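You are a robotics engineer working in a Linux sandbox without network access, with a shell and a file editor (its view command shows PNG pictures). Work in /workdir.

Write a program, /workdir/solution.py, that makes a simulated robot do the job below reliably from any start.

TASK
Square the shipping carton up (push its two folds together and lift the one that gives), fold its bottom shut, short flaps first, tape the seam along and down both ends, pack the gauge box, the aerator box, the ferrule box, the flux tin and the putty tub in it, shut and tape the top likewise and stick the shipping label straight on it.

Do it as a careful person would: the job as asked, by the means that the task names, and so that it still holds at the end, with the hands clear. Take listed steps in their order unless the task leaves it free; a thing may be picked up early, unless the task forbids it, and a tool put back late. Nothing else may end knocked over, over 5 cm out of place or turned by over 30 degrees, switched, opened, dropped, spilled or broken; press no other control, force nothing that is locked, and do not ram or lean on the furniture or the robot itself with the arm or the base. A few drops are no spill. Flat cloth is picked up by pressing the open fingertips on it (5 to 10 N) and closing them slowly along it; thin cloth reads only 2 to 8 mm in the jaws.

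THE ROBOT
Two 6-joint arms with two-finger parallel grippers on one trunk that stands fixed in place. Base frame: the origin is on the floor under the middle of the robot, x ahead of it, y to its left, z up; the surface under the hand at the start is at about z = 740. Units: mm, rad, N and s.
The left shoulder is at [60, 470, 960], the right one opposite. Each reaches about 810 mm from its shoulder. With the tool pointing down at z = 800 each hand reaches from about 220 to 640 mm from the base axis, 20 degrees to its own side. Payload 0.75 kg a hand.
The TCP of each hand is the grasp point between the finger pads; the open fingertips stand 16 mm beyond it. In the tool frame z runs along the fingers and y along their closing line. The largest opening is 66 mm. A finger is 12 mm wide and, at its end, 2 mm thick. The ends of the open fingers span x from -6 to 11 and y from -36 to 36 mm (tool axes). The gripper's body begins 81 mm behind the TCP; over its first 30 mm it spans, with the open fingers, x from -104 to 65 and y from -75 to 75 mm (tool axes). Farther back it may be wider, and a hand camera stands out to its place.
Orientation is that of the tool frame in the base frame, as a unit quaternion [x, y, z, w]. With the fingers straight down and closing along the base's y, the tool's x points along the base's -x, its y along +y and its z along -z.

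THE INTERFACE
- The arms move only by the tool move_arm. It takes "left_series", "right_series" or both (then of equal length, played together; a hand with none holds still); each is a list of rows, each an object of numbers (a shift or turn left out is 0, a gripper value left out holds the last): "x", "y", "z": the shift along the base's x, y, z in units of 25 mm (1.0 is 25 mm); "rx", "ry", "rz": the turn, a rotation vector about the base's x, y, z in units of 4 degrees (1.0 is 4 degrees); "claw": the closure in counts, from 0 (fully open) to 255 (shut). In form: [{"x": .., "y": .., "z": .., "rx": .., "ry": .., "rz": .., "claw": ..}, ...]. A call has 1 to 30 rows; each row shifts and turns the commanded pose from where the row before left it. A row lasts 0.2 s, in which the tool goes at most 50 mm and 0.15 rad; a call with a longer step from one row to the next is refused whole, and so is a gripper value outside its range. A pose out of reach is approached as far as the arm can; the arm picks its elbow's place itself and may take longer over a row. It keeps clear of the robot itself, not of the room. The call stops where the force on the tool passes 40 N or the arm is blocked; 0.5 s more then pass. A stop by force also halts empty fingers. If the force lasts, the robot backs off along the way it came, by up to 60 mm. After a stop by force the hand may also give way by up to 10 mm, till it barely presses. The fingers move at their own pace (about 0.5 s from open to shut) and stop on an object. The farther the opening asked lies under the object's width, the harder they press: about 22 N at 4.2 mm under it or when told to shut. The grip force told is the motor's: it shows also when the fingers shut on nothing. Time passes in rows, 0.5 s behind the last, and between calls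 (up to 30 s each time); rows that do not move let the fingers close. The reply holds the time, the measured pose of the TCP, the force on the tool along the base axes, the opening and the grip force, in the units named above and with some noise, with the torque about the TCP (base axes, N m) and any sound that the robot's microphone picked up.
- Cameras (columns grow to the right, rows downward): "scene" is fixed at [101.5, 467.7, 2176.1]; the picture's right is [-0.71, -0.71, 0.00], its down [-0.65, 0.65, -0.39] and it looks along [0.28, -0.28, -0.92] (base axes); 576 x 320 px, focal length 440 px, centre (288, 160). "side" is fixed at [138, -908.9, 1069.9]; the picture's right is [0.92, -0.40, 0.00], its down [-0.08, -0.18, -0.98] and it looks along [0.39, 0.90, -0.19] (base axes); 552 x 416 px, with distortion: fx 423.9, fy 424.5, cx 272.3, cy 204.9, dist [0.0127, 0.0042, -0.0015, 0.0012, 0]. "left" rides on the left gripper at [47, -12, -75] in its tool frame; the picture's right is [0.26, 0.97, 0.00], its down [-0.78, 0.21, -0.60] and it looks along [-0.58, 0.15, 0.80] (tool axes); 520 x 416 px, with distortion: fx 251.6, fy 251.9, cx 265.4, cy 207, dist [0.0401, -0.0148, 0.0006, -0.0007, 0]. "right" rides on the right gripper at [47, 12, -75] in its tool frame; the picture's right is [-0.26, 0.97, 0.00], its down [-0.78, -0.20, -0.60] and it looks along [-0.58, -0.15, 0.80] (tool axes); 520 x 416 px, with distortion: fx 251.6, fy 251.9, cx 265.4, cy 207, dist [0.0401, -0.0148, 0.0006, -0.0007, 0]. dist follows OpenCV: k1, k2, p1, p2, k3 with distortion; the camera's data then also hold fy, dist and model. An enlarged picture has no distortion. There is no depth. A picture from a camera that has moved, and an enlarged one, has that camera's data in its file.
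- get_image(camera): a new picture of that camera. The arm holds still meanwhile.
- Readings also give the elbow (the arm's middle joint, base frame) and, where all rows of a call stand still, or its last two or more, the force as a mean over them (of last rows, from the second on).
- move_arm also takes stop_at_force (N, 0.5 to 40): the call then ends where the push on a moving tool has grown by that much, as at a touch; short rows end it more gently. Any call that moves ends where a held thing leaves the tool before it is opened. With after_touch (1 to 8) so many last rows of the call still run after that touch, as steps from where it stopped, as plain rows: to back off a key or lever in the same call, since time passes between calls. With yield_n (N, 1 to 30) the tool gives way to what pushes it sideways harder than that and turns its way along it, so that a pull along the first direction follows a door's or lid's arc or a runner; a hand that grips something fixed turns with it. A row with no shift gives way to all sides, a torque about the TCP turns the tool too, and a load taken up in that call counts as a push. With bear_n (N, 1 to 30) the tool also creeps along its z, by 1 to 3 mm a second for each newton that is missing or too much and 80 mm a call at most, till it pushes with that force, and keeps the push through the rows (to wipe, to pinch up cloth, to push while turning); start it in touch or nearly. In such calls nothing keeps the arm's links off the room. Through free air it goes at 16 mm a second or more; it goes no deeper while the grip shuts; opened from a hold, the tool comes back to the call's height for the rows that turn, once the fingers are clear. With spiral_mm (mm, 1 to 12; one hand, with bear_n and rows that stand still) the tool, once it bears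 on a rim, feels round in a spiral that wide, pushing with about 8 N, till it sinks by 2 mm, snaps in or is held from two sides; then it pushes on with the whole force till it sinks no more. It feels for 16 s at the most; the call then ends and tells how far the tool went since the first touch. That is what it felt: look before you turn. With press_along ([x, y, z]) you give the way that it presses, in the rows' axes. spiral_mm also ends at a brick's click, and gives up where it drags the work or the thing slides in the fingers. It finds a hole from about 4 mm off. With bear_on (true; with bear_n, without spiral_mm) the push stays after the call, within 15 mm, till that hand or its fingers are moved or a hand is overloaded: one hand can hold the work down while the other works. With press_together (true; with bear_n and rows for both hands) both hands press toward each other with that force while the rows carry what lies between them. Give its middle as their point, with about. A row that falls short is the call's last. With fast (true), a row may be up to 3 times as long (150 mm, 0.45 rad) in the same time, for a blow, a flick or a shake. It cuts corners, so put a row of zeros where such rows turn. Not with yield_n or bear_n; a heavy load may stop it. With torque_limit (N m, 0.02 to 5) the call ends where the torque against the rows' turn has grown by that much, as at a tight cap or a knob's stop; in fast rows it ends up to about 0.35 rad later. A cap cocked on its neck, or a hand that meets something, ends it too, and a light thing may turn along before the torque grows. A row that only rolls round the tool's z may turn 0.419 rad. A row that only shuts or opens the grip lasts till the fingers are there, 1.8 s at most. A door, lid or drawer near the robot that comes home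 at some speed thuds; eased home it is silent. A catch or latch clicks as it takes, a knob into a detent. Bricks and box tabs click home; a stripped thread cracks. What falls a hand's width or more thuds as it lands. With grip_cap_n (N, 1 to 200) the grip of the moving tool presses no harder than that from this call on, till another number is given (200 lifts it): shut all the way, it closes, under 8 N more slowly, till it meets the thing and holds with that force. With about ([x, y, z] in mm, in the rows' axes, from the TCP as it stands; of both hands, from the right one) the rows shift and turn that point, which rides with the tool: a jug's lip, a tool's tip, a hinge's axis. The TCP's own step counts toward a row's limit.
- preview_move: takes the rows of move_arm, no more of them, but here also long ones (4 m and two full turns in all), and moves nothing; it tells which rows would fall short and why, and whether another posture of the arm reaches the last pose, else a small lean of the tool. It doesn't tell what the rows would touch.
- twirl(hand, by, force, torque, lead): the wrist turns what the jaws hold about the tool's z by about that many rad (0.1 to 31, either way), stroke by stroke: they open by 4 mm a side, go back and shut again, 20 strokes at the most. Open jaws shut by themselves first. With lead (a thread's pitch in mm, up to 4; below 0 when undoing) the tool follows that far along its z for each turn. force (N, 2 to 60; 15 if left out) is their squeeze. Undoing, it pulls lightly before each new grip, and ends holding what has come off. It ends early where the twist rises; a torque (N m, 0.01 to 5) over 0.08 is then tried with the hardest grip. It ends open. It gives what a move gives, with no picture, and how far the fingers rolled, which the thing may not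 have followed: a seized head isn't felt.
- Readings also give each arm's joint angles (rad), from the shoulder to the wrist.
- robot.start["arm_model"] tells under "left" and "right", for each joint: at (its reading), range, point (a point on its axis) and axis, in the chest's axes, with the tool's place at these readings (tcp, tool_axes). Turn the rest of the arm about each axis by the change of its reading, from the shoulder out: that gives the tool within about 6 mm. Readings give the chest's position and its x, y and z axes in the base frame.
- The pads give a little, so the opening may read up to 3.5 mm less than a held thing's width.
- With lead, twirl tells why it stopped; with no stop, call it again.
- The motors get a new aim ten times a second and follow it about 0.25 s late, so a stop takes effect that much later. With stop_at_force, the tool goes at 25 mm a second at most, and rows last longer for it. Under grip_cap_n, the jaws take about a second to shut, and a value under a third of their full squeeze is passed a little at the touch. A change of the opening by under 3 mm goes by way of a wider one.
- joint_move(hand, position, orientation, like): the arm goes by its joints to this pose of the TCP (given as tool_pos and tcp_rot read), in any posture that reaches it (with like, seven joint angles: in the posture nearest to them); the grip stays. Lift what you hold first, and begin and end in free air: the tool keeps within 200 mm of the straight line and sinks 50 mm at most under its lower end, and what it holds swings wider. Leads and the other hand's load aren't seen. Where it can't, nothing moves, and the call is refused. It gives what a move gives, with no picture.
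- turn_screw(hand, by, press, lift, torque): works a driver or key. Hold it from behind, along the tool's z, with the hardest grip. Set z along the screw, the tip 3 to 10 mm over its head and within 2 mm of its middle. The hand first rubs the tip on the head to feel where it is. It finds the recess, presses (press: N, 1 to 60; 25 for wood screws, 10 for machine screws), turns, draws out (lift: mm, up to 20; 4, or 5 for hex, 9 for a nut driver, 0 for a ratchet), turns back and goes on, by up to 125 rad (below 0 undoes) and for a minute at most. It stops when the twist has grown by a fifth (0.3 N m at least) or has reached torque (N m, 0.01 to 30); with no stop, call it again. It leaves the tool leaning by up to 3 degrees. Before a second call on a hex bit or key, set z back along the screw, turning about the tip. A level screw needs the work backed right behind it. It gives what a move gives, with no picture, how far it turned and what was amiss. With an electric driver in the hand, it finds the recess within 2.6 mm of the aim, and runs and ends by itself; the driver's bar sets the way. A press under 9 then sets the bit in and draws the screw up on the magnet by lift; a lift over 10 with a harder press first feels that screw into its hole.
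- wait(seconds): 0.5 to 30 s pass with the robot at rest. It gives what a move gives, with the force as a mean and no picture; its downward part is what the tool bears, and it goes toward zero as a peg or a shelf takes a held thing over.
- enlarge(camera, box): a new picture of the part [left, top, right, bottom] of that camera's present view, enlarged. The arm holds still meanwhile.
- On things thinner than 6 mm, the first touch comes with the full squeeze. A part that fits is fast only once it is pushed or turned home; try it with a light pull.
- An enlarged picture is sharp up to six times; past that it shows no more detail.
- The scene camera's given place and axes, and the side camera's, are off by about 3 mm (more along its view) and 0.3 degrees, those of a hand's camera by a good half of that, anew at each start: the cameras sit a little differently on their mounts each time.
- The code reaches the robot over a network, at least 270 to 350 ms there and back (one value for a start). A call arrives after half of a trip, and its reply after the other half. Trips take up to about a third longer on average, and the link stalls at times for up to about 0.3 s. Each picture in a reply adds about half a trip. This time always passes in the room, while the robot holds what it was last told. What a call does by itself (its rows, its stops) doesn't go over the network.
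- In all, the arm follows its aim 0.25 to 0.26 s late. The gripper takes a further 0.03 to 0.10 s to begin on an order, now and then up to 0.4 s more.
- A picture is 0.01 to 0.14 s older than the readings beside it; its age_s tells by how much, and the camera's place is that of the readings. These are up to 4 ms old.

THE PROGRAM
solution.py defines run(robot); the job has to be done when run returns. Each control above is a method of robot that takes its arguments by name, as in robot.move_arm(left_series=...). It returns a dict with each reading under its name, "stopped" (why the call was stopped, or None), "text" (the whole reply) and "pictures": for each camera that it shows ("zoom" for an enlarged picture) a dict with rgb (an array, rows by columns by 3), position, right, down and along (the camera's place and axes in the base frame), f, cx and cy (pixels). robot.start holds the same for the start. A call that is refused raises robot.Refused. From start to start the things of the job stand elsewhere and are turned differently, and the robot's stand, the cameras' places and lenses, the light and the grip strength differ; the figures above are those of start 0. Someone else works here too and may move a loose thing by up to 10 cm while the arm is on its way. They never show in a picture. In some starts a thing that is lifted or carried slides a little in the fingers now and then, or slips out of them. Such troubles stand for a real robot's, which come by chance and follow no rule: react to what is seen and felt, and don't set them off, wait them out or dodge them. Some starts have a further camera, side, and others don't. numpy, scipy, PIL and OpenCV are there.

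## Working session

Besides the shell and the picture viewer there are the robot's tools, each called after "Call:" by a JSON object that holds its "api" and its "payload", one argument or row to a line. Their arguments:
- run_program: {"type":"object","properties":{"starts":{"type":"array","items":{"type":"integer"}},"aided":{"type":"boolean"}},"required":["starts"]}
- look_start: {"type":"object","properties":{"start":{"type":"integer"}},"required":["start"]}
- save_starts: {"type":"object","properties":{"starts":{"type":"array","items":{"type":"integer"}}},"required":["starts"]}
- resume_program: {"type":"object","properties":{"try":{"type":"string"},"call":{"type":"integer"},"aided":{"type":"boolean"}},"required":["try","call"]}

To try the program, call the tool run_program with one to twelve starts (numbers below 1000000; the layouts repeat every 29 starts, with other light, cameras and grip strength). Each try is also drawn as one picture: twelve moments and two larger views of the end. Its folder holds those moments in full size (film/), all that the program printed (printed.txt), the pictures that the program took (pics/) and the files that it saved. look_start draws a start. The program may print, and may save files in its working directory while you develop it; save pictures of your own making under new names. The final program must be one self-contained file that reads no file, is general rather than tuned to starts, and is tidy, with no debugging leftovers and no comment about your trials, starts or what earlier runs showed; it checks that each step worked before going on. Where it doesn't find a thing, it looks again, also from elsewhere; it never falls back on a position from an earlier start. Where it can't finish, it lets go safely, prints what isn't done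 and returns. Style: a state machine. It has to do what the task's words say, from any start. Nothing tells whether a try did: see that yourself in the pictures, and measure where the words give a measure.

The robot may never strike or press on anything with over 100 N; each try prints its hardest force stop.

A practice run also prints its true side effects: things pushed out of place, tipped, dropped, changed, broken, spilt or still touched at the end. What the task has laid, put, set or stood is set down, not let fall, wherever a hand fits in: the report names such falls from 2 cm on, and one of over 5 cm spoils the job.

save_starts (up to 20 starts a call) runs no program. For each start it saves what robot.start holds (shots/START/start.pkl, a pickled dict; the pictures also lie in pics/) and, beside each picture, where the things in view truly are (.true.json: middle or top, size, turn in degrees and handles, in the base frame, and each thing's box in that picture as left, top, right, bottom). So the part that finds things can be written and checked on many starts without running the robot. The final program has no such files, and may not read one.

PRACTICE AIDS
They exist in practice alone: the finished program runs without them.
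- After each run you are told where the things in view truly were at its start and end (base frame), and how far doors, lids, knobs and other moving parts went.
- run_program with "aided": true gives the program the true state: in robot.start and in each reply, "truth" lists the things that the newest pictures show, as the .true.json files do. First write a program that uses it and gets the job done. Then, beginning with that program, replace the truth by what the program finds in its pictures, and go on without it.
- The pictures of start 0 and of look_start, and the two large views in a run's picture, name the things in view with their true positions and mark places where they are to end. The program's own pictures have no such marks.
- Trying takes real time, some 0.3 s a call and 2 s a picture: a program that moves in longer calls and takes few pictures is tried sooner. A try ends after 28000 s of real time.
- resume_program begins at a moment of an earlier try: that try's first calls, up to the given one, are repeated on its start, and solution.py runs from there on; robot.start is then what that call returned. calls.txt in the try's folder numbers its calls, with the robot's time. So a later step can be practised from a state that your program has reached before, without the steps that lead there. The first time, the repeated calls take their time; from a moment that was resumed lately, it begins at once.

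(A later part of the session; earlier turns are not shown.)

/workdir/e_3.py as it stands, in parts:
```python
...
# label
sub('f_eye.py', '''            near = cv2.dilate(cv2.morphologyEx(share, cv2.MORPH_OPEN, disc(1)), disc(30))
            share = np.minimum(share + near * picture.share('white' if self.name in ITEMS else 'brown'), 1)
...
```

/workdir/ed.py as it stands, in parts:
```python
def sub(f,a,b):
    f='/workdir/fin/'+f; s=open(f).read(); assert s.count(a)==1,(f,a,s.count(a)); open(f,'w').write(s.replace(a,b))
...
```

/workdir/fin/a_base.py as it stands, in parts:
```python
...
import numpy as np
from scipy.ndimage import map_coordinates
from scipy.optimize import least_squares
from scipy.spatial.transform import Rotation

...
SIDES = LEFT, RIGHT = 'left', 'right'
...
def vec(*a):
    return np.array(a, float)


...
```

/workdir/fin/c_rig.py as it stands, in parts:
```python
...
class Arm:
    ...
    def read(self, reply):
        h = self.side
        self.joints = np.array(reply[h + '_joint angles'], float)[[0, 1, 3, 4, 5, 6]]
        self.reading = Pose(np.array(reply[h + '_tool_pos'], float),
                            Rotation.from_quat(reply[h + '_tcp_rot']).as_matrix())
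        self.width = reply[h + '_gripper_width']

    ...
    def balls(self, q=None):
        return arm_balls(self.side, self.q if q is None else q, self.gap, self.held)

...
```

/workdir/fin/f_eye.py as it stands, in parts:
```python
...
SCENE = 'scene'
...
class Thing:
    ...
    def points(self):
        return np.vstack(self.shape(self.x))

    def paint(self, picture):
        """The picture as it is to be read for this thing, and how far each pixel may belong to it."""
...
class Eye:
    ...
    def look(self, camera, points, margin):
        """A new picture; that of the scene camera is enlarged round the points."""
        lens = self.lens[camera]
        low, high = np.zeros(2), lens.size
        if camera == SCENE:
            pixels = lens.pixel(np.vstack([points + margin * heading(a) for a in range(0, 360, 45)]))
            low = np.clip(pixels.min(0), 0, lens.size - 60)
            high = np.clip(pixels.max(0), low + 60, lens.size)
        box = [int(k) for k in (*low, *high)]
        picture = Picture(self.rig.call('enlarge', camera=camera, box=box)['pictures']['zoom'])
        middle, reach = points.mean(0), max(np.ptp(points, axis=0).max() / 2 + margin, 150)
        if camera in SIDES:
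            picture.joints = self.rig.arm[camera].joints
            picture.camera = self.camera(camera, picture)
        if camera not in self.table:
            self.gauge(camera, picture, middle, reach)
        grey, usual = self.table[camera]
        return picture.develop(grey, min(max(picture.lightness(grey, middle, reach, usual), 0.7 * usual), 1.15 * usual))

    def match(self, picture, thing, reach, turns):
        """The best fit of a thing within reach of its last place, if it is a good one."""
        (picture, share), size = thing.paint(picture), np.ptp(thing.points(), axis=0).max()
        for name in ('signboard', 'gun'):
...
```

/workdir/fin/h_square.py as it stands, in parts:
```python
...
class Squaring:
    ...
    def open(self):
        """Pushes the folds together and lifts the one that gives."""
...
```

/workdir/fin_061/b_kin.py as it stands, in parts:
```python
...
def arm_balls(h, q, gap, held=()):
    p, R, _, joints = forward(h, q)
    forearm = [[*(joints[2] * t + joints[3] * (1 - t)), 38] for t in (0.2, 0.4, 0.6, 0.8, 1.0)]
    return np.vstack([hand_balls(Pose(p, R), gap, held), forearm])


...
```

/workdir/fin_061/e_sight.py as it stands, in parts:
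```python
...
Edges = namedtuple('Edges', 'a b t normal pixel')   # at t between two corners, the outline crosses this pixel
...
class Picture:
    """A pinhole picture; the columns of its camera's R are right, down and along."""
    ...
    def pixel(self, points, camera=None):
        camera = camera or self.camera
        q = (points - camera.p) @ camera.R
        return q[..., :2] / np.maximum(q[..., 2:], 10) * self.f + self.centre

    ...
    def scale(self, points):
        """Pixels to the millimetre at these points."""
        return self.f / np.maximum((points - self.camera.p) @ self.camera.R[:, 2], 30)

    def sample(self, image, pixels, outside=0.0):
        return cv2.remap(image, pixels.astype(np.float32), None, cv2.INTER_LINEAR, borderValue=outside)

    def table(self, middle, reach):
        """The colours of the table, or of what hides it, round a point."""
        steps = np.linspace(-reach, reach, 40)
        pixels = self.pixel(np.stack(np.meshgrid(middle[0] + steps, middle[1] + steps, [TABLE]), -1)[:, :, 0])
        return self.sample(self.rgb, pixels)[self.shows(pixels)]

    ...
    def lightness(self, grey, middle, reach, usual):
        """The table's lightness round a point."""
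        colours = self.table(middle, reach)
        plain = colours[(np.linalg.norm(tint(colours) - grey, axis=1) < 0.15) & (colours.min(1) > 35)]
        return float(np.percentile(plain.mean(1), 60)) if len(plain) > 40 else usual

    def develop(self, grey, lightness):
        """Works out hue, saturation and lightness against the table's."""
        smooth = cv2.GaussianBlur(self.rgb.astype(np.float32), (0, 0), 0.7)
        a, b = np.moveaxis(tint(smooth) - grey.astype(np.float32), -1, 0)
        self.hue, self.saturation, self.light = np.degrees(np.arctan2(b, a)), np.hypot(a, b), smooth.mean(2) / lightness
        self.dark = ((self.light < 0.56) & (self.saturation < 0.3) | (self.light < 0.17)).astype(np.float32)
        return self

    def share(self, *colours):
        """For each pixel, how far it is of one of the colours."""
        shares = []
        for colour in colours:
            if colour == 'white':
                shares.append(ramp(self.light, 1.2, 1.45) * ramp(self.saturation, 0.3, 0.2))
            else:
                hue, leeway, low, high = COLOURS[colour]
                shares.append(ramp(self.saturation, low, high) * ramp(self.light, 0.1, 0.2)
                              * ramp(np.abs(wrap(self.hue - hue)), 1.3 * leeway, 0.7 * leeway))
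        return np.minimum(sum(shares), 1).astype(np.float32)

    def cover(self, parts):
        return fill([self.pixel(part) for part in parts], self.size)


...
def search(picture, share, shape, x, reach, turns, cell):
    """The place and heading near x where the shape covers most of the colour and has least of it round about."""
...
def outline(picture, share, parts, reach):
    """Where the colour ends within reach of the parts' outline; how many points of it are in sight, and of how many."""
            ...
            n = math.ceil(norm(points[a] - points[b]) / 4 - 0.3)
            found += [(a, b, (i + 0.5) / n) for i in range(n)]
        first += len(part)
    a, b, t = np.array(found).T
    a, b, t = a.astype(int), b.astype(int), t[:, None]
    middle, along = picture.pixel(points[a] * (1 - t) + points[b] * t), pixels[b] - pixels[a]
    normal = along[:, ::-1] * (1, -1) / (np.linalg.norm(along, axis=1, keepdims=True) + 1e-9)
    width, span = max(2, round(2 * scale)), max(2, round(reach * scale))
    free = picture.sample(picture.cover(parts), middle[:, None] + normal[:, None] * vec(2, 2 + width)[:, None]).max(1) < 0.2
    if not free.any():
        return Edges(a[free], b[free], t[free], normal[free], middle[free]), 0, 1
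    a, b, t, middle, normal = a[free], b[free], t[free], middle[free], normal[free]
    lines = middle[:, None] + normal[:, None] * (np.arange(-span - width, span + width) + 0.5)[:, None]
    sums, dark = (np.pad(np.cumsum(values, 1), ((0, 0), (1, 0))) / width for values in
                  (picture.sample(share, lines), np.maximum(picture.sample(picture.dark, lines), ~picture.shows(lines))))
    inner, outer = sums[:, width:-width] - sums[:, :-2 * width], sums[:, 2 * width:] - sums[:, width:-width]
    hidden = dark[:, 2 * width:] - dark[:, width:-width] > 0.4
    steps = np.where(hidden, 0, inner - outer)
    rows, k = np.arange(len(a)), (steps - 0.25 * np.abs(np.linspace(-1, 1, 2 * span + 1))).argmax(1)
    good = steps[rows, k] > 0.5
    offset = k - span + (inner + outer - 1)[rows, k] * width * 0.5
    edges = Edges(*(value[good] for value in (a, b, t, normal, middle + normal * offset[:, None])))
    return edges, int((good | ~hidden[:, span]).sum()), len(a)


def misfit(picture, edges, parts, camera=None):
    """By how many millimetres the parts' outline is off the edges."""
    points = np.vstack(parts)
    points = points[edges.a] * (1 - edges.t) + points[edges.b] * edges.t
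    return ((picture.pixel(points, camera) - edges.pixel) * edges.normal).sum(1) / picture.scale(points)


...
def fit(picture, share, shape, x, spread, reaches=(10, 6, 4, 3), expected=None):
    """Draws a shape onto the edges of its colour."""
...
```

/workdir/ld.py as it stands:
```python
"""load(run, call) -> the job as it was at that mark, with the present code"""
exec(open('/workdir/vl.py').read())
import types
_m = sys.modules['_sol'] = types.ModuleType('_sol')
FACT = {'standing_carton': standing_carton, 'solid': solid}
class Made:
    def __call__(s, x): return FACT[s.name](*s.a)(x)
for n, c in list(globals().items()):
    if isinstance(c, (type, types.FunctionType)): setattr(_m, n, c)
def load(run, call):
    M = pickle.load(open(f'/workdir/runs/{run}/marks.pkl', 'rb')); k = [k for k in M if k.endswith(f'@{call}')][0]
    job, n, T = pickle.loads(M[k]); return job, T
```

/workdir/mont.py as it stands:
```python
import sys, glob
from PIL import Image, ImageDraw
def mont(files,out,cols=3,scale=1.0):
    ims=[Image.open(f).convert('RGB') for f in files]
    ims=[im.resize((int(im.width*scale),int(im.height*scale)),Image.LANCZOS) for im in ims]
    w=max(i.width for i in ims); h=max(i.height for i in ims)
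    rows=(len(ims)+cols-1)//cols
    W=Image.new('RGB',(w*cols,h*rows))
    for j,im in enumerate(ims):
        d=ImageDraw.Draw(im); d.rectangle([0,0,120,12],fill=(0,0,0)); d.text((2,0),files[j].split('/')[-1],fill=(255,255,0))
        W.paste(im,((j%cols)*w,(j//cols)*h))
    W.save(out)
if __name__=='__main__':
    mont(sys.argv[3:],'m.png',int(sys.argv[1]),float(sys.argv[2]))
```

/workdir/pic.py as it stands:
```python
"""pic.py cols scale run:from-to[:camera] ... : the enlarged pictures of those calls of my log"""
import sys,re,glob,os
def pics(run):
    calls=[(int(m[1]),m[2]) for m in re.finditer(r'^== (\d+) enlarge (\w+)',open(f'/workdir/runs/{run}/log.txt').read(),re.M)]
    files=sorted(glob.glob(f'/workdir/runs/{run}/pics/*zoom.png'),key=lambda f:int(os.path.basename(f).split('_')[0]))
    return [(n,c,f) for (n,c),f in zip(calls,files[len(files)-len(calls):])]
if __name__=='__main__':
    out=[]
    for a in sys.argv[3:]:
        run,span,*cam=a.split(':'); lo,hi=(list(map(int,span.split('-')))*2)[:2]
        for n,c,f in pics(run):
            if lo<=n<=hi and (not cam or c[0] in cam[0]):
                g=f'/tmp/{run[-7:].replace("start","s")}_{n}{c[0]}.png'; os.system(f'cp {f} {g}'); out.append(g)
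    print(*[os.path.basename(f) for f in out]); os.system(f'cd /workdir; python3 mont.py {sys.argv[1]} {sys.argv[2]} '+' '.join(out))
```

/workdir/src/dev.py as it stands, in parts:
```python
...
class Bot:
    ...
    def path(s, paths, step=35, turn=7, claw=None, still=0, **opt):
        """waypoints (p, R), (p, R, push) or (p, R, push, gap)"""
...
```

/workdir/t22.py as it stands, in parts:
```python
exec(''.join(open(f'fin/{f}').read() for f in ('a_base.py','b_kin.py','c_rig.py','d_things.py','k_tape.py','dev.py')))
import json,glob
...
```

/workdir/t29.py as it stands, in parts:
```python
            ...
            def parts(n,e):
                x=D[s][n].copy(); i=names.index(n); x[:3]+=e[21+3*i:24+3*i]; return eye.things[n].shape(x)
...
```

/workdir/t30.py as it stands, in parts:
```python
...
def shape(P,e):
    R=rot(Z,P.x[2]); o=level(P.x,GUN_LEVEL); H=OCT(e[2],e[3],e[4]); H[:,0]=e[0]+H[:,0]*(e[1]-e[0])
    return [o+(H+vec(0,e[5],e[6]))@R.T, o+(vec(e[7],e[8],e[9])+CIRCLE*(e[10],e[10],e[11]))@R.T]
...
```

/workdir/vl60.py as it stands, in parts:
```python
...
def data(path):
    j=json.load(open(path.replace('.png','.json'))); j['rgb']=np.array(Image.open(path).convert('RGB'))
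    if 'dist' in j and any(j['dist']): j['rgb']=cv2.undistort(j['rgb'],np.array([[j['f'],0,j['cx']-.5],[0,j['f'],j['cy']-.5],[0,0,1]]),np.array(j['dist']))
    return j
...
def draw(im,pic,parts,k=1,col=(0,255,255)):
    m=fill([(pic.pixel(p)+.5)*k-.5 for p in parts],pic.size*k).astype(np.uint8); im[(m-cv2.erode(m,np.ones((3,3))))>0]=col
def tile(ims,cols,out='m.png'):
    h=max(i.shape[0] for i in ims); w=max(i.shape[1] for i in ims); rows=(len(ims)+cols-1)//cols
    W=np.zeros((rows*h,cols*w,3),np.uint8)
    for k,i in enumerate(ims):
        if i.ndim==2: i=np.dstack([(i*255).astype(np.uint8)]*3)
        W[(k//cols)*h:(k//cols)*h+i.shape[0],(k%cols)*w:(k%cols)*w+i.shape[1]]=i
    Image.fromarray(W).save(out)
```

View /workdir/m.png

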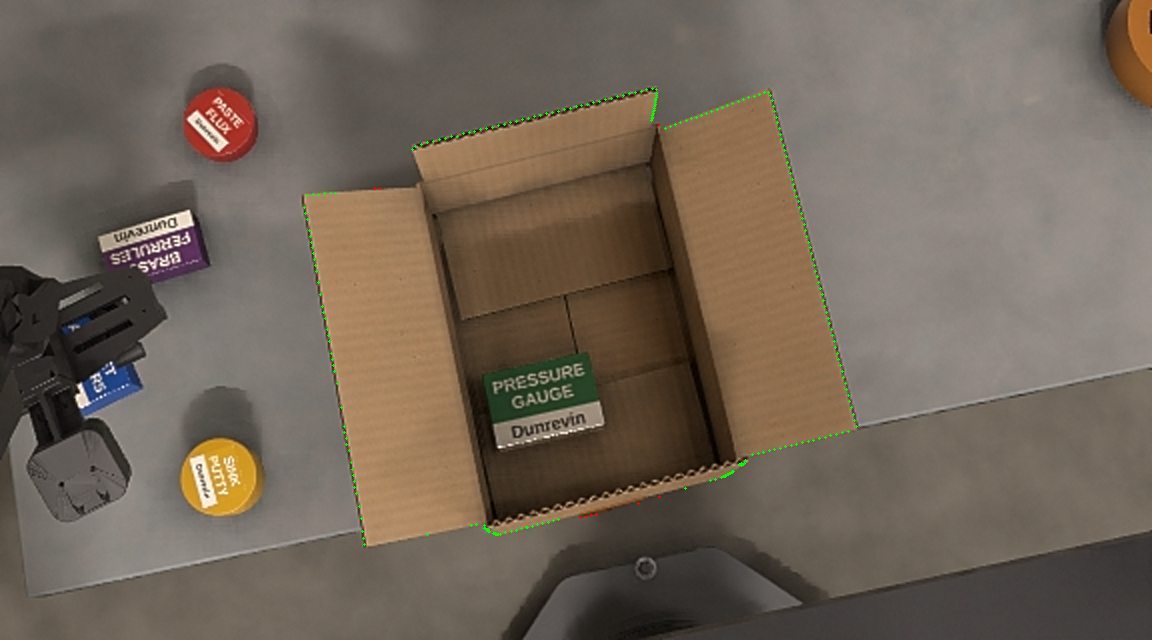

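```bash
cd /workdir; cat > t3.py <<'E'
import re,glob,numpy as np,collections
for f in sorted(glob.glob('runs/061_*/log.txt')):
    D=collections.defaultdict(list); fits=[]; state=''
    for l in open(f):
        if l.startswith('## MARK'): state=l.split()[2].split('@')[0]
        if l.startswith('== '): fits=[]
        if l.startswith('## fit'): m=re.search(r'match (\S+) seen (\S+)',l); fits.append((float(m[1]),float(m[2])))
        if l.startswith('## spot carton') and fits: D[state].append(fits[0][0])
    print(f[9:17],' '.join(f"{s[:5]}:{min(v):.2f}/{np.median(v):.2f}" for s,v in D.items() if s not in('survey','calibrate','clear')))
E
python3 t3.py; cat dryA.txt | cut -c1-260
```

```text
start10/ slide:0.83/0.85 squar:0.86/0.88 stand:0.87/0.88 place:0.46/0.67 fold:0.59/0.69 tape:0.78/0.86 inspe:0.71/0.73 turn:0.72/0.72 splay:0.71/0.75 pack:0.67/0.70 carry:0.68/0.71 take_:0.80/0.80 lay_l:0.61/0.70 rub_l:0.84/0.84
start11/ slide:0.95/0.96 squar:0.29/0.92
start12/ slide:0.92/0.98 squar:0.93/0.97 stand:0.93/0.94 place:0.66/0.90 fold:0.79/0.84 tape:0.79/0.89 inspe:0.89/0.91 turn:0.92/0.95 splay:0.85/0.91 pack:0.78/0.85 carry:0.81/0.86 take_:0.89/0.89 lay_l:0.75/0.82 rub_l:0.90/0.90
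start13/ slide:0.77/0.81 squar:0.24/0.85
start14/ slide:0.85/0.85 squar:0.37/0.90
start30/ slide:0.89/0.94 squar:0.15/0.98 stand:0.97/0.98 place:0.67/0.71 fold:0.56/0.78 tape:0.84/0.91 inspe:0.87/0.88 turn:0.87/0.88 splay:0.68/0.79 pack:0.68/0.73 carry:0.72/0.79 take_:0.88/0.88 lay_l:0.89/0.90 rub_l:0.90/0.90
start31/ slide:0.84/0.87 squar:0.43/0.64
start32/ slide:0.85/0.85 squar:0.84/0.87 stand:0.88/0.88
start33/ slide:0.91/0.99 squar:0.95/0.98 stand:0.96/0.96 place:0.48/0.88 fold:0.78/0.88 tape:0.82/0.90 inspe:0.91/0.92 turn:0.90/0.91 splay:0.79/0.90 pack:0.57/0.73 carry:0.75/0.80 take_:0.92/0.92 lay_l:0.77/0.83 rub_l:0.92/0.92
start7/l slide:0.94/0.95 squar:0.78/0.82
start8/l slide:0.96/0.96 squar:0.88/0.97 stand:0.89/0.92 place:0.66/0.87 fold:0.66/0.66 tape:0.68/0.76 inspe:0.75/0.75 turn:0.76/0.77 splay:0.56/0.62 pack:0.00/0.05
start9/l slide:0.30/0.71 squar:0.75/0.81 stand:0.76/0.79 place:0.81/0.82 fold:0.60/0.93 tape:0.75/0.78 inspe:0.83/0.83 turn:0.82/0.83 splay:0.69/0.72 pack:0.65/0.68 carry:0.67/0.69
```

```bash
cd /workdir; cat > cv.py <<'E'
"""carton views of a batch: cases() yields run, call, state, picture, logged x, truth text"""
exec(open('/workdir/ld.py').read())
from pic import pics
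def cases(pattern='061_*'):
    for d in sorted(glob.glob('/workdir/runs/'+pattern)):
        run=os.path.basename(d); P={n:f for n,c,f in pics(run) if c=='scene'}; M=pickle.load(open(d+'/marks.pkl','rb'))
        for l in open(d+'/log.txt'):
            if l.startswith('## MARK'): mark=l.split()[2]
            if l.startswith('== '): n=int(l.split()[1]); fits=[]
            if l.startswith('## fit'): m=re.search(r'match (\S+) seen (\S+)',l); fits.append(float(m[1]))
            if l.startswith('## spot carton') and n in P:
                yield run,n,mark,P[n],np.array(re.search(r'\[(.*?)\]',l)[1].split(),float),fits[0],l,M
def prep(job,f,x):
    th=job.carton; p=Picture(data(f)); pts=np.vstack(th.shape(x)); grey,usual=job.eye.table[SCENE]
    return p.develop(grey,min(max(p.lightness(grey,pts.mean(0),250,usual),.7*usual),1.15*usual))
E
cat > t2.py <<'E'
exec(open('cv.py').read())
ims=[]; seen=set()
for run,n,mark,f,x,m,l,M in cases():
    key=run,mark.split('@')[0]
    if len(x)==8 and m<0.69 and 'True' in l and key not in seen and not(run.endswith('8') and n>430):
        seen.add(key); job,_,T=pickle.loads(M[mark]); th=job.carton
        if len(th.x)!=8: continue
        p=prep(job,f,x)
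        if p.scale(th.points()[0])<.8: seen.discard(key); continue
        share=th.paint(p)[1]; parts=th.shape(x); e,vis,whole=outline(p,share,parts,3); ms=misfit(p,e,parts)
        allp=outline(p,p.cover(parts),parts,3)[0]
        im=p.rgb.copy()
        for q in allp.pixel: cv2.circle(im,tuple(q.round().astype(int)),1,(255,0,0),-1)
        for q,k in zip(e.pixel,ms): cv2.circle(im,tuple(q.round().astype(int)),1,(0,255,0) if abs(k)<2 else (0,0,255),-1)
        c=p.pixel(np.vstack(parts)); lo=np.maximum(c.min(0)-15,0).astype(int); hi=(c.max(0)+15).astype(int); im=im[lo[1]:hi[1],lo[0]:hi[0]]; im=cv2.resize(im,None,fx=380/max(im.shape[:2]),fy=380/max(im.shape[:2]))
        cv2.putText(im,f'{run[9:]} {n} {mark} {m}',(2,12),0,.45,(255,255,0)); ims.append(im); print(run,n,m,x,re.sub(r'.*\] \S+ ','',l.strip()))
tile(ims[:9],3)
E
python3 t2.py
```

```text
Traceback (most recent call last):
  File "/workdir/t2.py", line 17, in <module>
    tile(ims[:9],3)
    ~~~~^^^^^^^^^^^
  File "<string>", line 18, in tile
ValueError: max() iterable argument is empty
```

View /workdir/m.png

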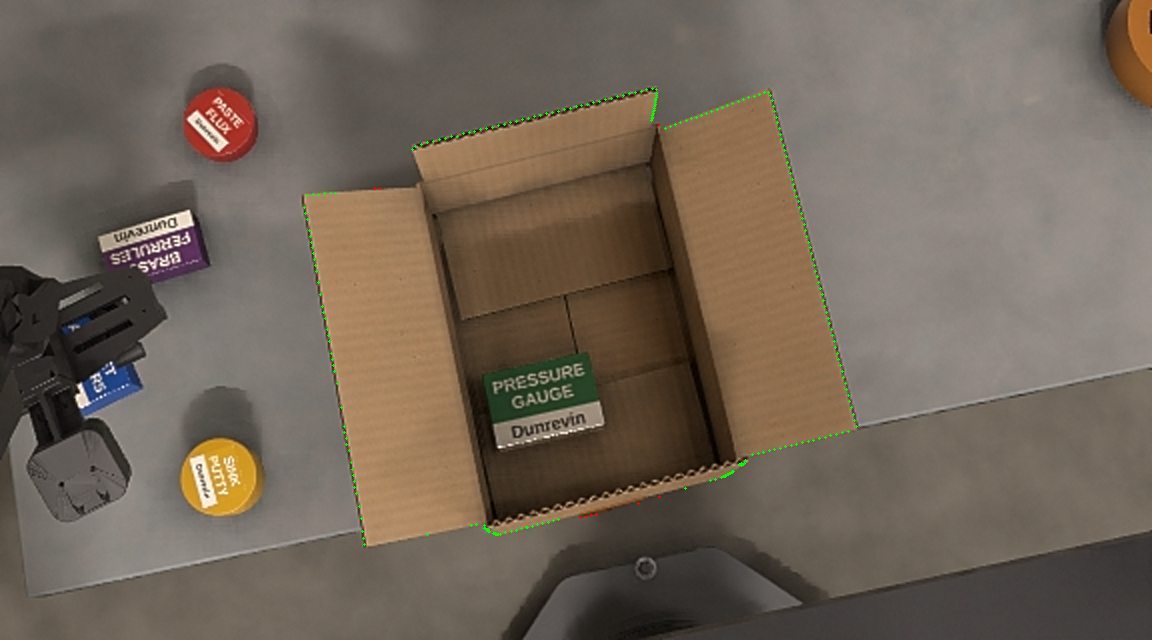

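```bash
cd /workdir; sed -i 's/<.8: seen/<.5: seen/' t2.py; python3 t2.py
```

```text
061_start10 225 0.67 [381.6 -24.8 -89.   88.6  -4.5  -1.3   0.9  -0.2] lb=-6 lw=88 rb=-1
061_start10 285 0.67 [377.6 -65.1 -23.2  87.4  83.1  64.6  -0.6  -1.5] bb=-1 fb=-1 lb=95 lw=88 rb=95
061_start10 445 0.67 [387.7  49.3   0.4  92.3   0.3  -0.6 -59.1 -59.4] bb=90 bt=-58 fb=90 ft=-60 lb=90 lw=88 rb=90
061_start10 529 0.68 [387.6  49.2   0.3  92.2  -0.3  -0.4 -58.8 -59.7] bb=90 bt=-58 fb=90 ft=-60 lb=90 lw=88 rb=90
061_start12 230 0.66 [380.6 -24.7 -91.3  90.4  -7.7   0.9   1.4   1.2] lb=-6 lw=91 rb=-1
061_start30 455 0.68 [386.8  54.7  -0.6  92.2   7.8   0.9 -59.1 -61.4] bb=90 bt=-60 fb=90 ft=-60 lb=90 lw=88 rb=92
061_start30 521 0.68 [387.1  56.4  -0.1  92.   -0.5   0.8 -59.5 -64.2] bb=90 bt=-60 fb=90 ft=-60 lb=90 lw=88 rb=90
061_start8 226 0.66 [408.1 -97.2 -27.7  88.5  -5.5  -2.3   1.    0.5] lb=-6 lw=89 rb=-2
061_start8 228 0.66 [408.1 -97.1 -27.7  88.5  -5.3  -2.3   1.    0.9] lb=-6 lw=89 rb=-2
061_start8 302 0.68 [408.  -77.5 -26.9  88.1  80.   79.2  52.2  53.1] bb=53 bt=1 fb=53 lb=89 lw=88 rb=92
061_start8 394 0.62 [387.   52.    0.7  92.   -0.   -0.7 -60.4 -60.8] bb=90 bt=-60 fb=90 ft=-59 lb=90 lw=88 rb=90
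061_start8 409 0.68 [387.3  52.    0.7  92.   -0.5  -0.6 -60.6 -60.8] bb=90 bt=-60 fb=90 ft=-59 lb=90 lw=88 rb=90
061_start9 344 0.63 [382.2 -73.8 -27.2  87.8  60.   66.6  -0.6  -2.3] bb=-1 bt=1 fb=-1 lb=77 lw=88 rb=97
061_start9 500 0.65 [388.9  53.8  -0.7  92.    0.6  -0.6 -57.7 -61.3] bb=90 bt=-57 fb=90 ft=-56 lb=90 lw=88 rb=93
061_start9 609 0.67 [389.   54.   -0.6  92.1   0.5  -0.6 -57.4 -61.3] bb=90 bt=-57 fb=90 ft=-56 lb=90 lw=88 rb=90
```

View /workdir/m.png

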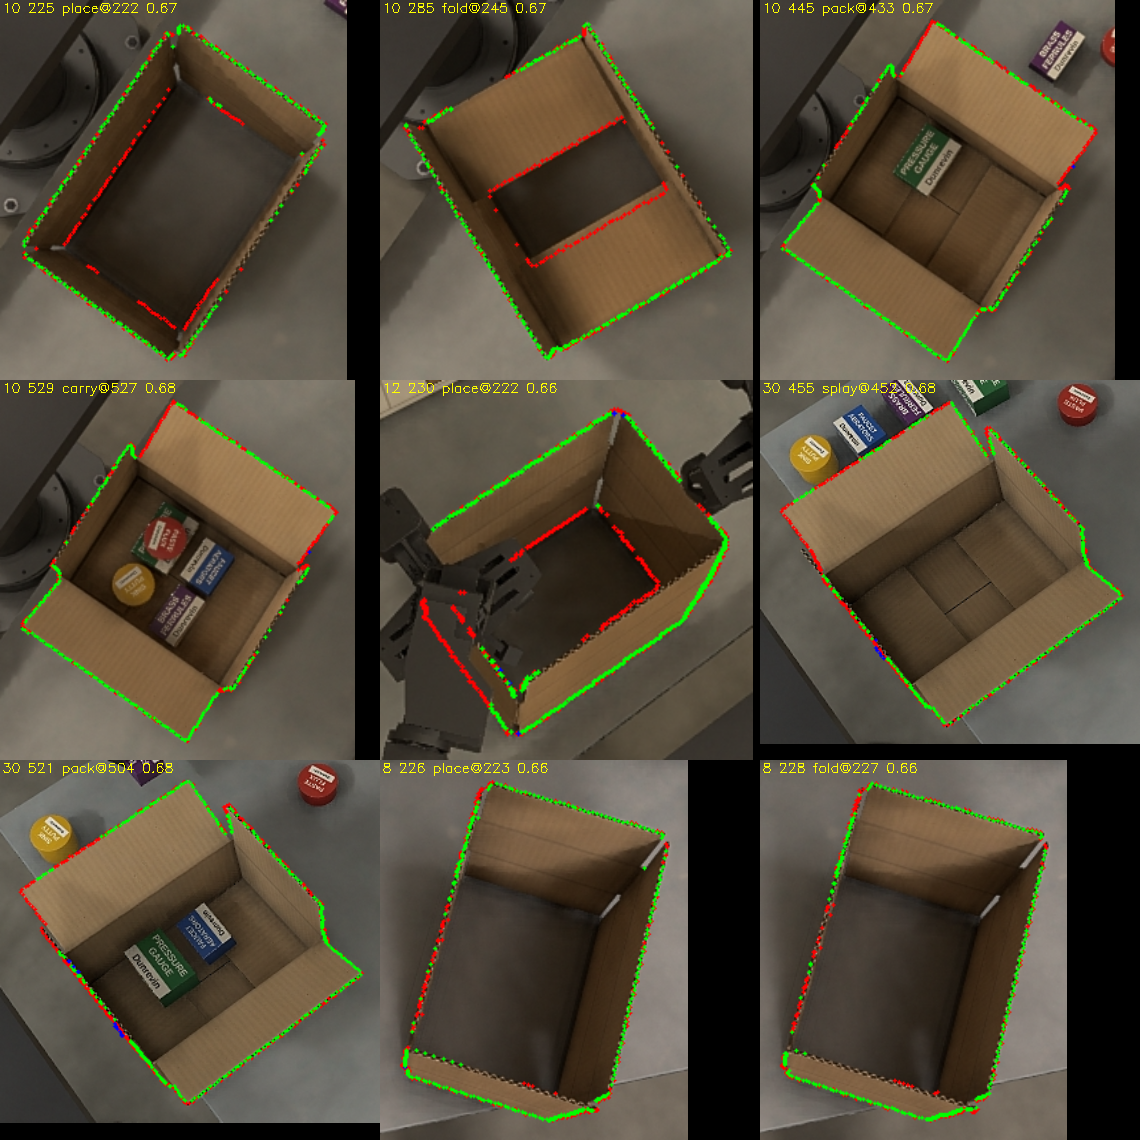

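```bash
cd /workdir; cat > t2.py <<'E'
exec(open('cv.py').read())
ims=[]
for run,n,mark,f,x,m,l,M in cases():
    if (run[9:],n) in(('10',445),('30',455)):
        job,_,T=pickle.loads(M[mark]); th=job.carton; p=prep(job,f,x); share=th.paint(p)[1]; parts=th.shape(x)
        c=p.pixel(parts[10]); lo=np.maximum(c.min(0)-15,0).astype(int); hi=(c.max(0)+15).astype(int); k=3
        for src in (p.rgb,np.dstack([(share*255).astype(np.uint8)]*3)):
            im=cv2.resize(src,None,fx=k,fy=k,interpolation=cv2.INTER_NEAREST); draw(im,p,parts,k,(255,0,0)); ims.append(im[lo[1]*k:hi[1]*k,lo[0]*k:hi[0]*k])
tile(ims,2)
E
python3 t2.py
```

```text
(no output)
```

View /workdir/m.png

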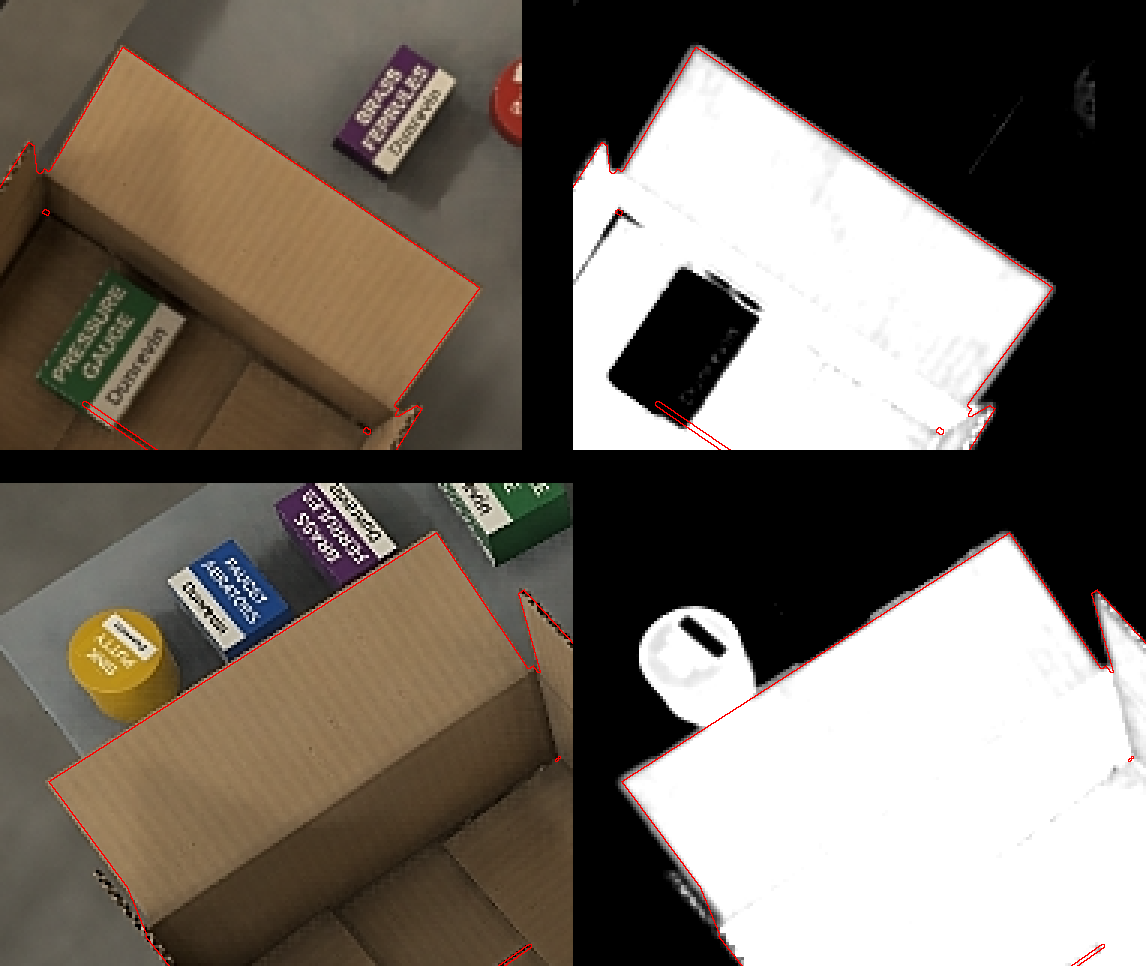

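```bash
cd /workdir; cat > e1.py <<'E'
from ed import *
f='e_sight.py'
sub(f,"""    free = picture.sample(picture.cover(parts), middle[:, None] + normal[:, None] * vec(2, 2 + width)[:, None]).max(1) < 0.2
""","""    cover = binary_fill_holes(picture.cover(parts)).astype(np.float32)
    free = picture.sample(cover, middle[:, None] + normal[:, None] * vec(2, 2 + width)[:, None]).max(1) < 0.2
""")
sub(f,"int((good | ~hidden[:, span]).sum())","int((good | ~hidden[:, span - 2:span + 3].any(1)).sum())")
sub(f,"""    cover = binary_fill_holes(picture.cover(parts)).astype(np.float32)
""","""    rims = cv2.findContours(picture.cover(parts).astype(np.uint8), cv2.RETR_EXTERNAL, cv2.CHAIN_APPROX_SIMPLE)[0]
    cover = cv2.drawContours(np.zeros_like(share), rims, -1, 1, cv2.FILLED)
""")
sub('a_base.py',"from scipy.ndimage import map_coordinates\nfrom scipy.optimize import least_squares\n","")
E
grep -n "map_coordinates\|least_squares" fin/*.py; python3 e1.py; cat > t2.py <<'E'
exec(open('cv.py').read())
import collections
D=collections.defaultdict(list); t=time.time()
for run,n,mark,f,x,m,l,M in cases():
    if len(x)==8 and not(run.endswith('8') and n>455):
        job,_,T=pickle.loads(M[mark]); th=job.carton
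        if len(th.x)!=8 or mark[:4] in('turn','stan'): continue
        p=prep(job,f,x); share=th.paint(p)[1]; r=fit(p,share,th.shape,x,th.spread,(12,6,4,3))
        D[run[9:]].append((mark[:5],n,m,r.match,r.seen,np.abs(r.x-x)[:3].max()))
for k,v in D.items():
    a=np.array([e[2:] for e in v]); print(k,len(v),'old',np.percentile(a[:,0],(0,10,50)).round(2).tolist(),'new',np.percentile(a[:,1],(0,10,50)).round(2).tolist(),'seen',np.percentile(a[:,2],(0,10,50)).round(2).tolist(),'moved',a[:,3].max().round(1),[(e[0],e[1],round(e[3],2),round(e[4],2)) for e in v if e[3]<.7 or e[4]<.55])
print(time.time()-t)
E
python3 t2.py; cat dryA.txt | cut -c1-250
```

```text
fin/a_base.py:10:from scipy.ndimage import map_coordinates
fin/a_base.py:11:from scipy.optimize import least_squares
10 37 old [0.46, 0.64, 0.74] new [0.68, 0.71, 0.86] seen [0.58, 0.71, 0.82] moved 2.5 [('pack@', 445, 0.7, 0.91), ('pack@', 469, 0.7, 0.9), ('pack@', 495, 0.7, 0.87), ('lay_l', 677, 0.68, 0.58)]
12 40 old [0.66, 0.79, 0.86] new [0.77, 0.81, 0.91] seen [0.53, 0.61, 0.86] moved 0.8 [('tape@', 324, 0.97, 0.55), ('lay_l', 769, 0.8, 0.53)]
30 37 old [0.56, 0.69, 0.78] new [0.64, 0.74, 0.88] seen [0.64, 0.78, 0.87] moved 0.7 [('fold@', 292, 0.64, 0.87)]
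33 46 old [0.48, 0.64, 0.87] new [0.58, 0.66, 0.92] seen [0.49, 0.59, 0.77] moved 1.0 [('place', 208, 0.61, 0.69), ('splay', 457, 0.93, 0.49), ('pack@', 483, 0.58, 0.92), ('pack@', 504, 0.67, 0.87), ('pack@', 528, 0.65, 0.97), ('pack@', 552, 0.61, 0.86), ('pack@', 572, 0.62, 0.89)]
8 20 old [0.47, 0.56, 0.68] new [0.5, 0.58, 0.9] seen [0.53, 0.72, 0.91] moved 1.7 [('tape@', 302, 0.91, 0.53), ('splay', 384, 0.58, 1.0), ('splay', 394, 0.64, 0.97), ('pack@', 409, 0.69, 0.97), ('pack@', 411, 0.5, 0.98), ('pack@', 431, 0.51, 0.94)]
9 42 old [0.6, 0.66, 0.78] new [0.66, 0.66, 0.93] seen [0.48, 0.83, 0.97] moved 0.3 [('fold@', 344, 0.93, 0.48), ('pack@', 500, 0.66, 1.0), ('pack@', 523, 0.66, 1.0), ('pack@', 546, 0.66, 1.0), ('pack@', 549, 0.69, 0.97), ('pack@', 571, 0.66, 1.0), ('pack@', 596, 0.68, 0.99), ('carry', 609, 0.66, 1.0), ('carry', 615, 0.69, 1.0)]
22.91140055656433
```

```bash
cd /workdir; cat > t2.py <<'E'
exec(open('cv.py').read())
ims=[]
for run,n,mark,f,x,m,l,M in cases():
    if (run[9:],n) in(('9',500),('33',483),('8',384)):
        job,_,T=pickle.loads(M[mark]); th=job.carton; p=prep(job,f,x); share=th.paint(p)[1]; parts=th.shape(x)
        e,vis,whole=outline(p,share,parts,3); ms=misfit(p,e,parts); d=p.dark; p.dark=0*d; allp=outline(p,p.cover(parts),parts,3)[0]; print(run,len(ms),vis,whole,len(allp.a),(abs(ms)<2).sum(),p.scale(parts[0][0]))
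        c=p.pixel(np.vstack(parts)); lo=np.maximum(c.min(0)-15,0).astype(int); hi=(c.max(0)+15).astype(int); k=560/(hi-lo).max()
        for i,src in enumerate((p.rgb,np.dstack([(share*200+55*d).astype(np.uint8)]*3))):
            im=cv2.resize(src,None,fx=k,fy=k,interpolation=cv2.INTER_NEAREST)
            if not i:
              for q in allp.pixel: cv2.circle(im,tuple(((q+.5)*k).round().astype(int)),1,(255,0,0),-1)
              for q,v in zip(e.pixel,ms): cv2.circle(im,tuple(((q+.5)*k).round().astype(int)),2,(0,255,0) if abs(v)<2 else (0,0,255),-1)
            ims.append(im[int(lo[1]*k):int(hi[1]*k),int(lo[0]*k):int(hi[0]*k)])
tile(ims,2)
E
python3 t2.py; cat dryA.txt; pgrep -f dry2
```

```text
061_start33 231 385 417 417 219 0.4276079446012345
061_start8 262 413 416 416 232 0.5014702557513637
061_start9 331 478 478 478 314 0.6480534239826958
6993
```

View /workdir/m.png

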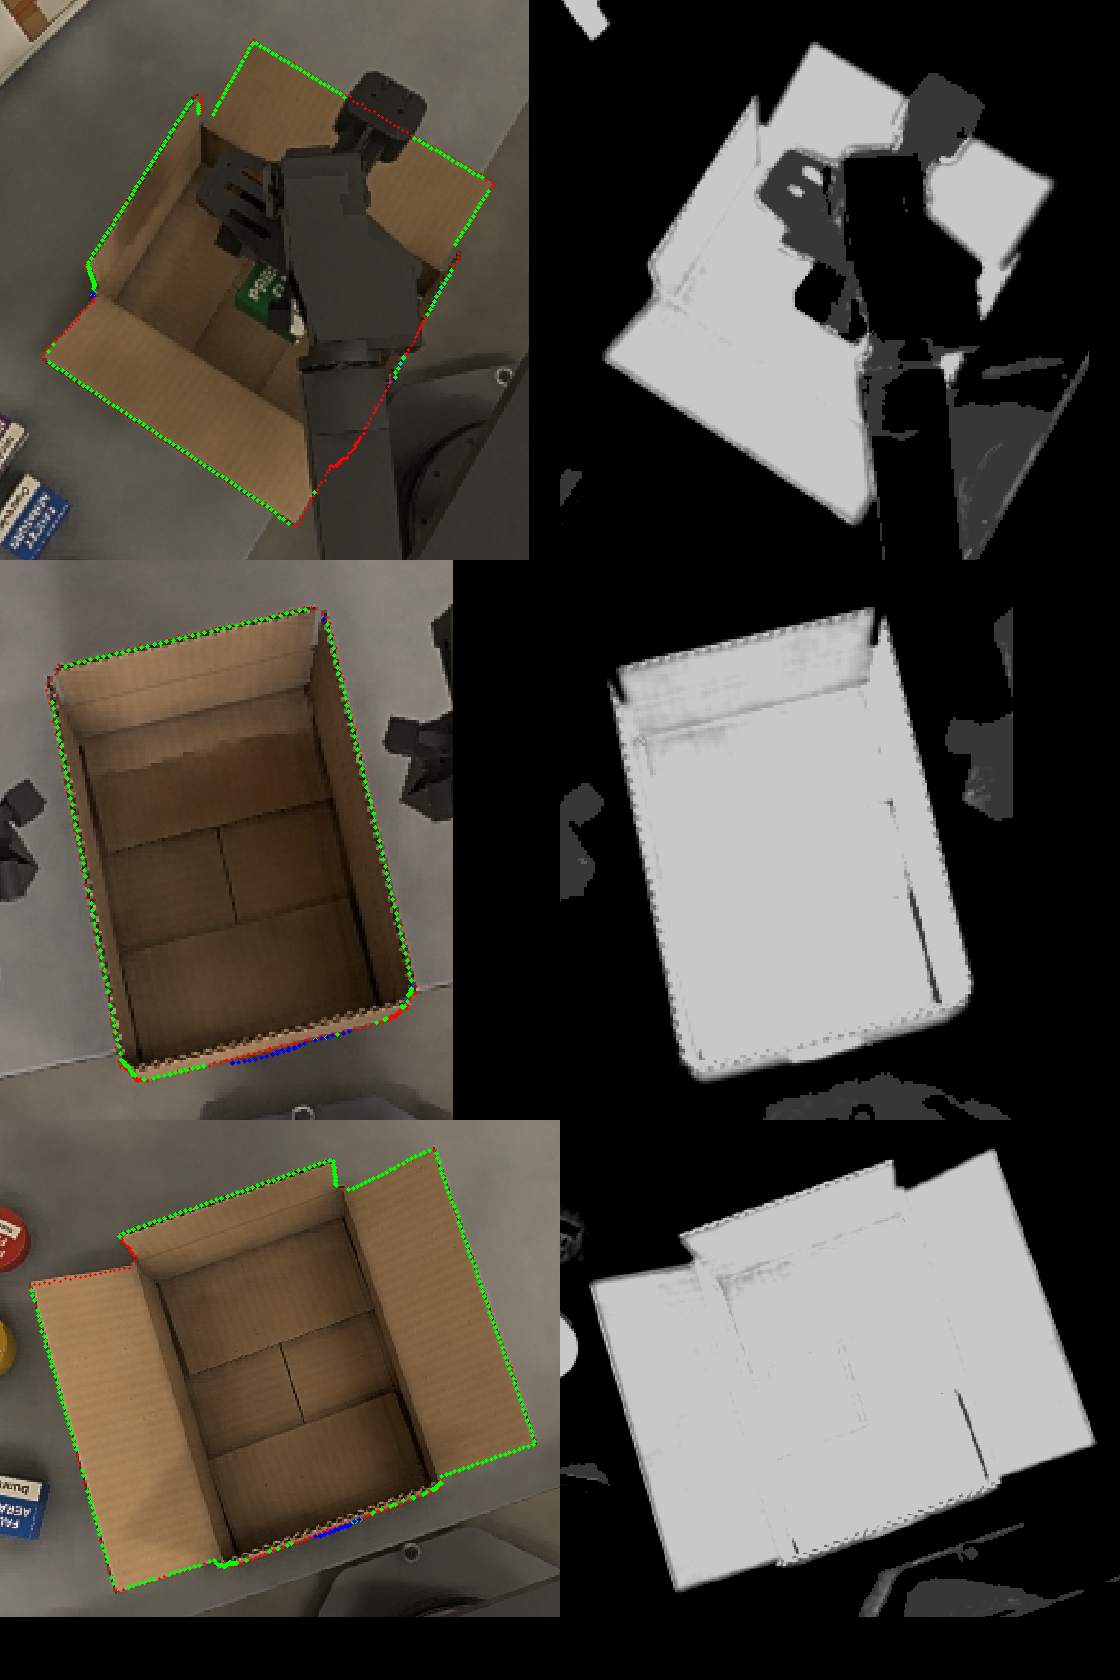

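```bash
cd /workdir; cat > e1.py <<'E'
from ed import *
f='e_sight.py'
sub(f,"""    if not free.any():
        return Edges(a[free], b[free], t[free], normal[free], middle[free]), 0, 1
""","""    if not free.any():
        return Edges(a[free], b[free], t[free], normal[free], middle[free]), 0, 1
    free = np.flatnonzero(free)[np.unique((middle[free] / (3 * scale)).round(), return_index=True, axis=0)[1]]
""")
sub(f,"""    def share(self, *colours):""","""    def screen(self, balls):
        \"\"\"Counts the dull pixels behind these balls as hidden.\"\"\"
        behind = np.zeros_like(self.dark)
        for pixel, radius in zip(self.pixel(balls[:, :3]), balls[:, 3] * self.scale(balls[:, :3])):
            cv2.circle(behind, tuple(int(k) for k in np.clip(pixel, -1e4, 1e4)), int(radius), 1, cv2.FILLED)
        self.dark = np.maximum(self.dark, behind * ((self.light < 0.95) & (self.saturation < 0.15)))

    def share(self, *colours):""")
f='f_eye.py'
sub(f,"""        return picture.develop(grey, min(max(picture.lightness(grey, middle, reach, usual), 0.7 * usual), 1.15 * usual))
""","""        picture.develop(grey, min(max(picture.lightness(grey, middle, reach, usual), 0.7 * usual), 1.15 * usual))
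        if camera == SCENE:
            picture.screen(np.vstack([arm.balls() for arm in self.rig.arm.values()]))
        return picture
""")
E
python3 e1.py; cat >> cv.py <<'E'
def arms(run,n):
    q={}
    for l in open(f'/workdir/runs/{run}/log.txt'):
        if l.startswith('== ') and int(l.split()[1])>n: break
        m=re.match(r'   ([lr]) p.* q\[(.*)\]',l)
        if m: q[m[1]]=np.array(m[2].split(),float)
    return np.vstack([arm_balls(h,q[h[0]],50) for h in SIDES])
E
cat > t2.py <<'E'
exec(open('cv.py').read())
import collections
if len(sys.argv)>1: exec(re.sub(r'width, span = max\(2,','width, span = max(3,',open('fin/e_sight.py').read()))
D=collections.defaultdict(list); t=time.time()
for run,n,mark,f,x,m,l,M in cases():
    if len(x)==8 and not(run.endswith('8') and n>455):
        job,_,T=pickle.loads(M[mark]); th=job.carton
        if len(th.x)!=8 or mark[:4] in('turn','stan'): continue
        p=prep(job,f,x); p.screen(arms(run,n)); share=th.paint(p)[1]; r=fit(p,share,th.shape,x,th.spread,(12,6,4,3))
        D[run[9:]].append((mark[:5],n,m,r.match,r.seen,np.abs(r.x-x)[:3].max()))
for k,v in D.items():
    a=np.array([e[2:] for e in v]); print(k,len(v),'new',np.percentile(a[:,1],(0,10,50)).round(2).tolist(),'seen',np.percentile(a[:,2],(0,10,50)).round(2).tolist(),'moved',a[:,3].max().round(1),[(e[0],e[1],round(e[3],2),round(e[4],2)) for e in v if e[3]<.7 or e[4]<.5])
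E
python3 t2.py; python3 t2.py 3; cat dryA.txt
```

```text
10 37 new [0.64, 0.74, 0.89] seen [0.47, 0.7, 0.79] moved 2.0 [('lay_l', 677, 0.64, 0.47)]
12 40 new [0.8, 0.84, 0.92] seen [0.47, 0.63, 0.8] moved 1.6 [('lay_l', 769, 0.8, 0.47)]
30 37 new [0.73, 0.76, 0.91] seen [0.66, 0.73, 0.88] moved 0.3 []
33 46 new [0.78, 0.83, 0.92] seen [0.49, 0.57, 0.75] moved 1.9 [('tape@', 656, 0.99, 0.49), ('tape@', 731, 0.94, 0.49)]
8 20 new [0.63, 0.69, 0.92] seen [0.53, 0.69, 0.87] moved 2.3 [('pack@', 411, 0.64, 0.93), ('pack@', 431, 0.63, 0.88)]
9 42 new [0.68, 0.69, 0.94] seen [0.6, 0.76, 0.93] moved 1.0 [('pack@', 500, 0.69, 1.0), ('pack@', 546, 0.7, 1.0), ('pack@', 571, 0.69, 1.0), ('pack@', 596, 0.68, 1.0), ('carry', 609, 0.68, 1.0), ('carry', 615, 0.69, 1.0)]
10 37 new [0.63, 0.86, 0.95] seen [0.5, 0.69, 0.8] moved 2.3 [('lay_l', 677, 0.63, 0.5)]
12 40 new [0.83, 0.92, 0.95] seen [0.49, 0.69, 0.8] moved 1.4 [('lay_l', 769, 0.83, 0.49)]
30 37 new [0.85, 0.88, 0.93] seen [0.64, 0.76, 0.91] moved 0.4 []
33 46 new [0.83, 0.91, 0.96] seen [0.49, 0.56, 0.76] moved 1.0 [('tape@', 656, 0.98, 0.49), ('tape@', 731, 0.94, 0.5)]
8 20 new [0.86, 0.87, 0.93] seen [0.54, 0.73, 0.88] moved 1.3 []
9 42 new [0.87, 0.91, 0.96] seen [0.62, 0.75, 0.93] moved 0.7 []
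0 t1189 pu[340, 398] fe[476, 470] site[480, 20, -97] | fold(arms=3) take_gun(r:gun=3) fold2(arms=3)
1 t1258 pu[340, 327] ae[412, 327] fe[484, 327] fl[340, 327] site[480, -40, -90] | fold(arms=3) fold2(arms=3)
2 t1213 ga[580, 354] pu[580, 258] fe[340, 354] negrslide site[480, -40, -97] | slide(limr=-0.01) fold(arms=3) take_gun(r:gun=3 r:label=-17) fold2(arms=3) take_label(r:gun=-10)
3 t1203 ga[305, 344] fe[377, 332] site[480, 50, -104] | fold(arms=3) take_gun(r:gun=3) fold2(arms=3)
4 t1234 ga[468, 418] ae[460, 322] fe[532, 298] site[480, 20, -90] | fold(arms=3) take_gun(r:gun=3) fold2(arms=3)
5 t1282 ae[339, 378] fe[339, 306] pu[523, 378] ga[603, 378] site[480, 20, -90] | fold(arms=3) fold2(arms=3)
6 t1189 fe[351, 419] site[405, 50, -90] | fold(arms=3) take_gun(r:gun=3) fold2(arms=3)
7 t1209 fe[401, 315] ae[329, 483] neglclear site[480, 50, -90] negrsquare | square(liml=-0.00) fold(arms=3) take_gun(r:gun=3) fold2(arms=3)
8 t1237 ga[340, 409] fe[340, 313] fl[412, 301] pu[508, 409] site[480, 20, -90] | fold(arms=3) take_gun(r:gun=3) fold2(arms=3)
9 t1224 fe[580, 339] ga[588, 255] fl[436, 291] site[480, -40, -90] | fold(arms=3) fold2(arms=3)
10 t1218 fe[399, 301] ae[551, 385] pu[543, 301] site[480, 20, -90] | fold(arms=3) fold2(arms=3)
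11 t1222 ga[520, 366] pu[600, 366] fl[568, 282] site[480, 20, -90] | fold(arms=3) fold2(arms=3)
12 t1234 ga[428, 372] pu[580, 372] fe[564, 288] site[480, -40, -90] negrtake_label | fold(arms=3) fold2(arms=3)
13 t1221 ga[325, 462] fe[325, 366] pu[485, 354] site[480, -40, -97] | fold(arms=3) take_gun(r:gun=3) fold2(arms=3)
14 t1270 fl[340, 387] ae[340, 303] ga[420, 387] fe[412, 291] site[465, -40, -104] | fold(arms=3) take_gun(r:gun=3) fold2(arms=3)
```

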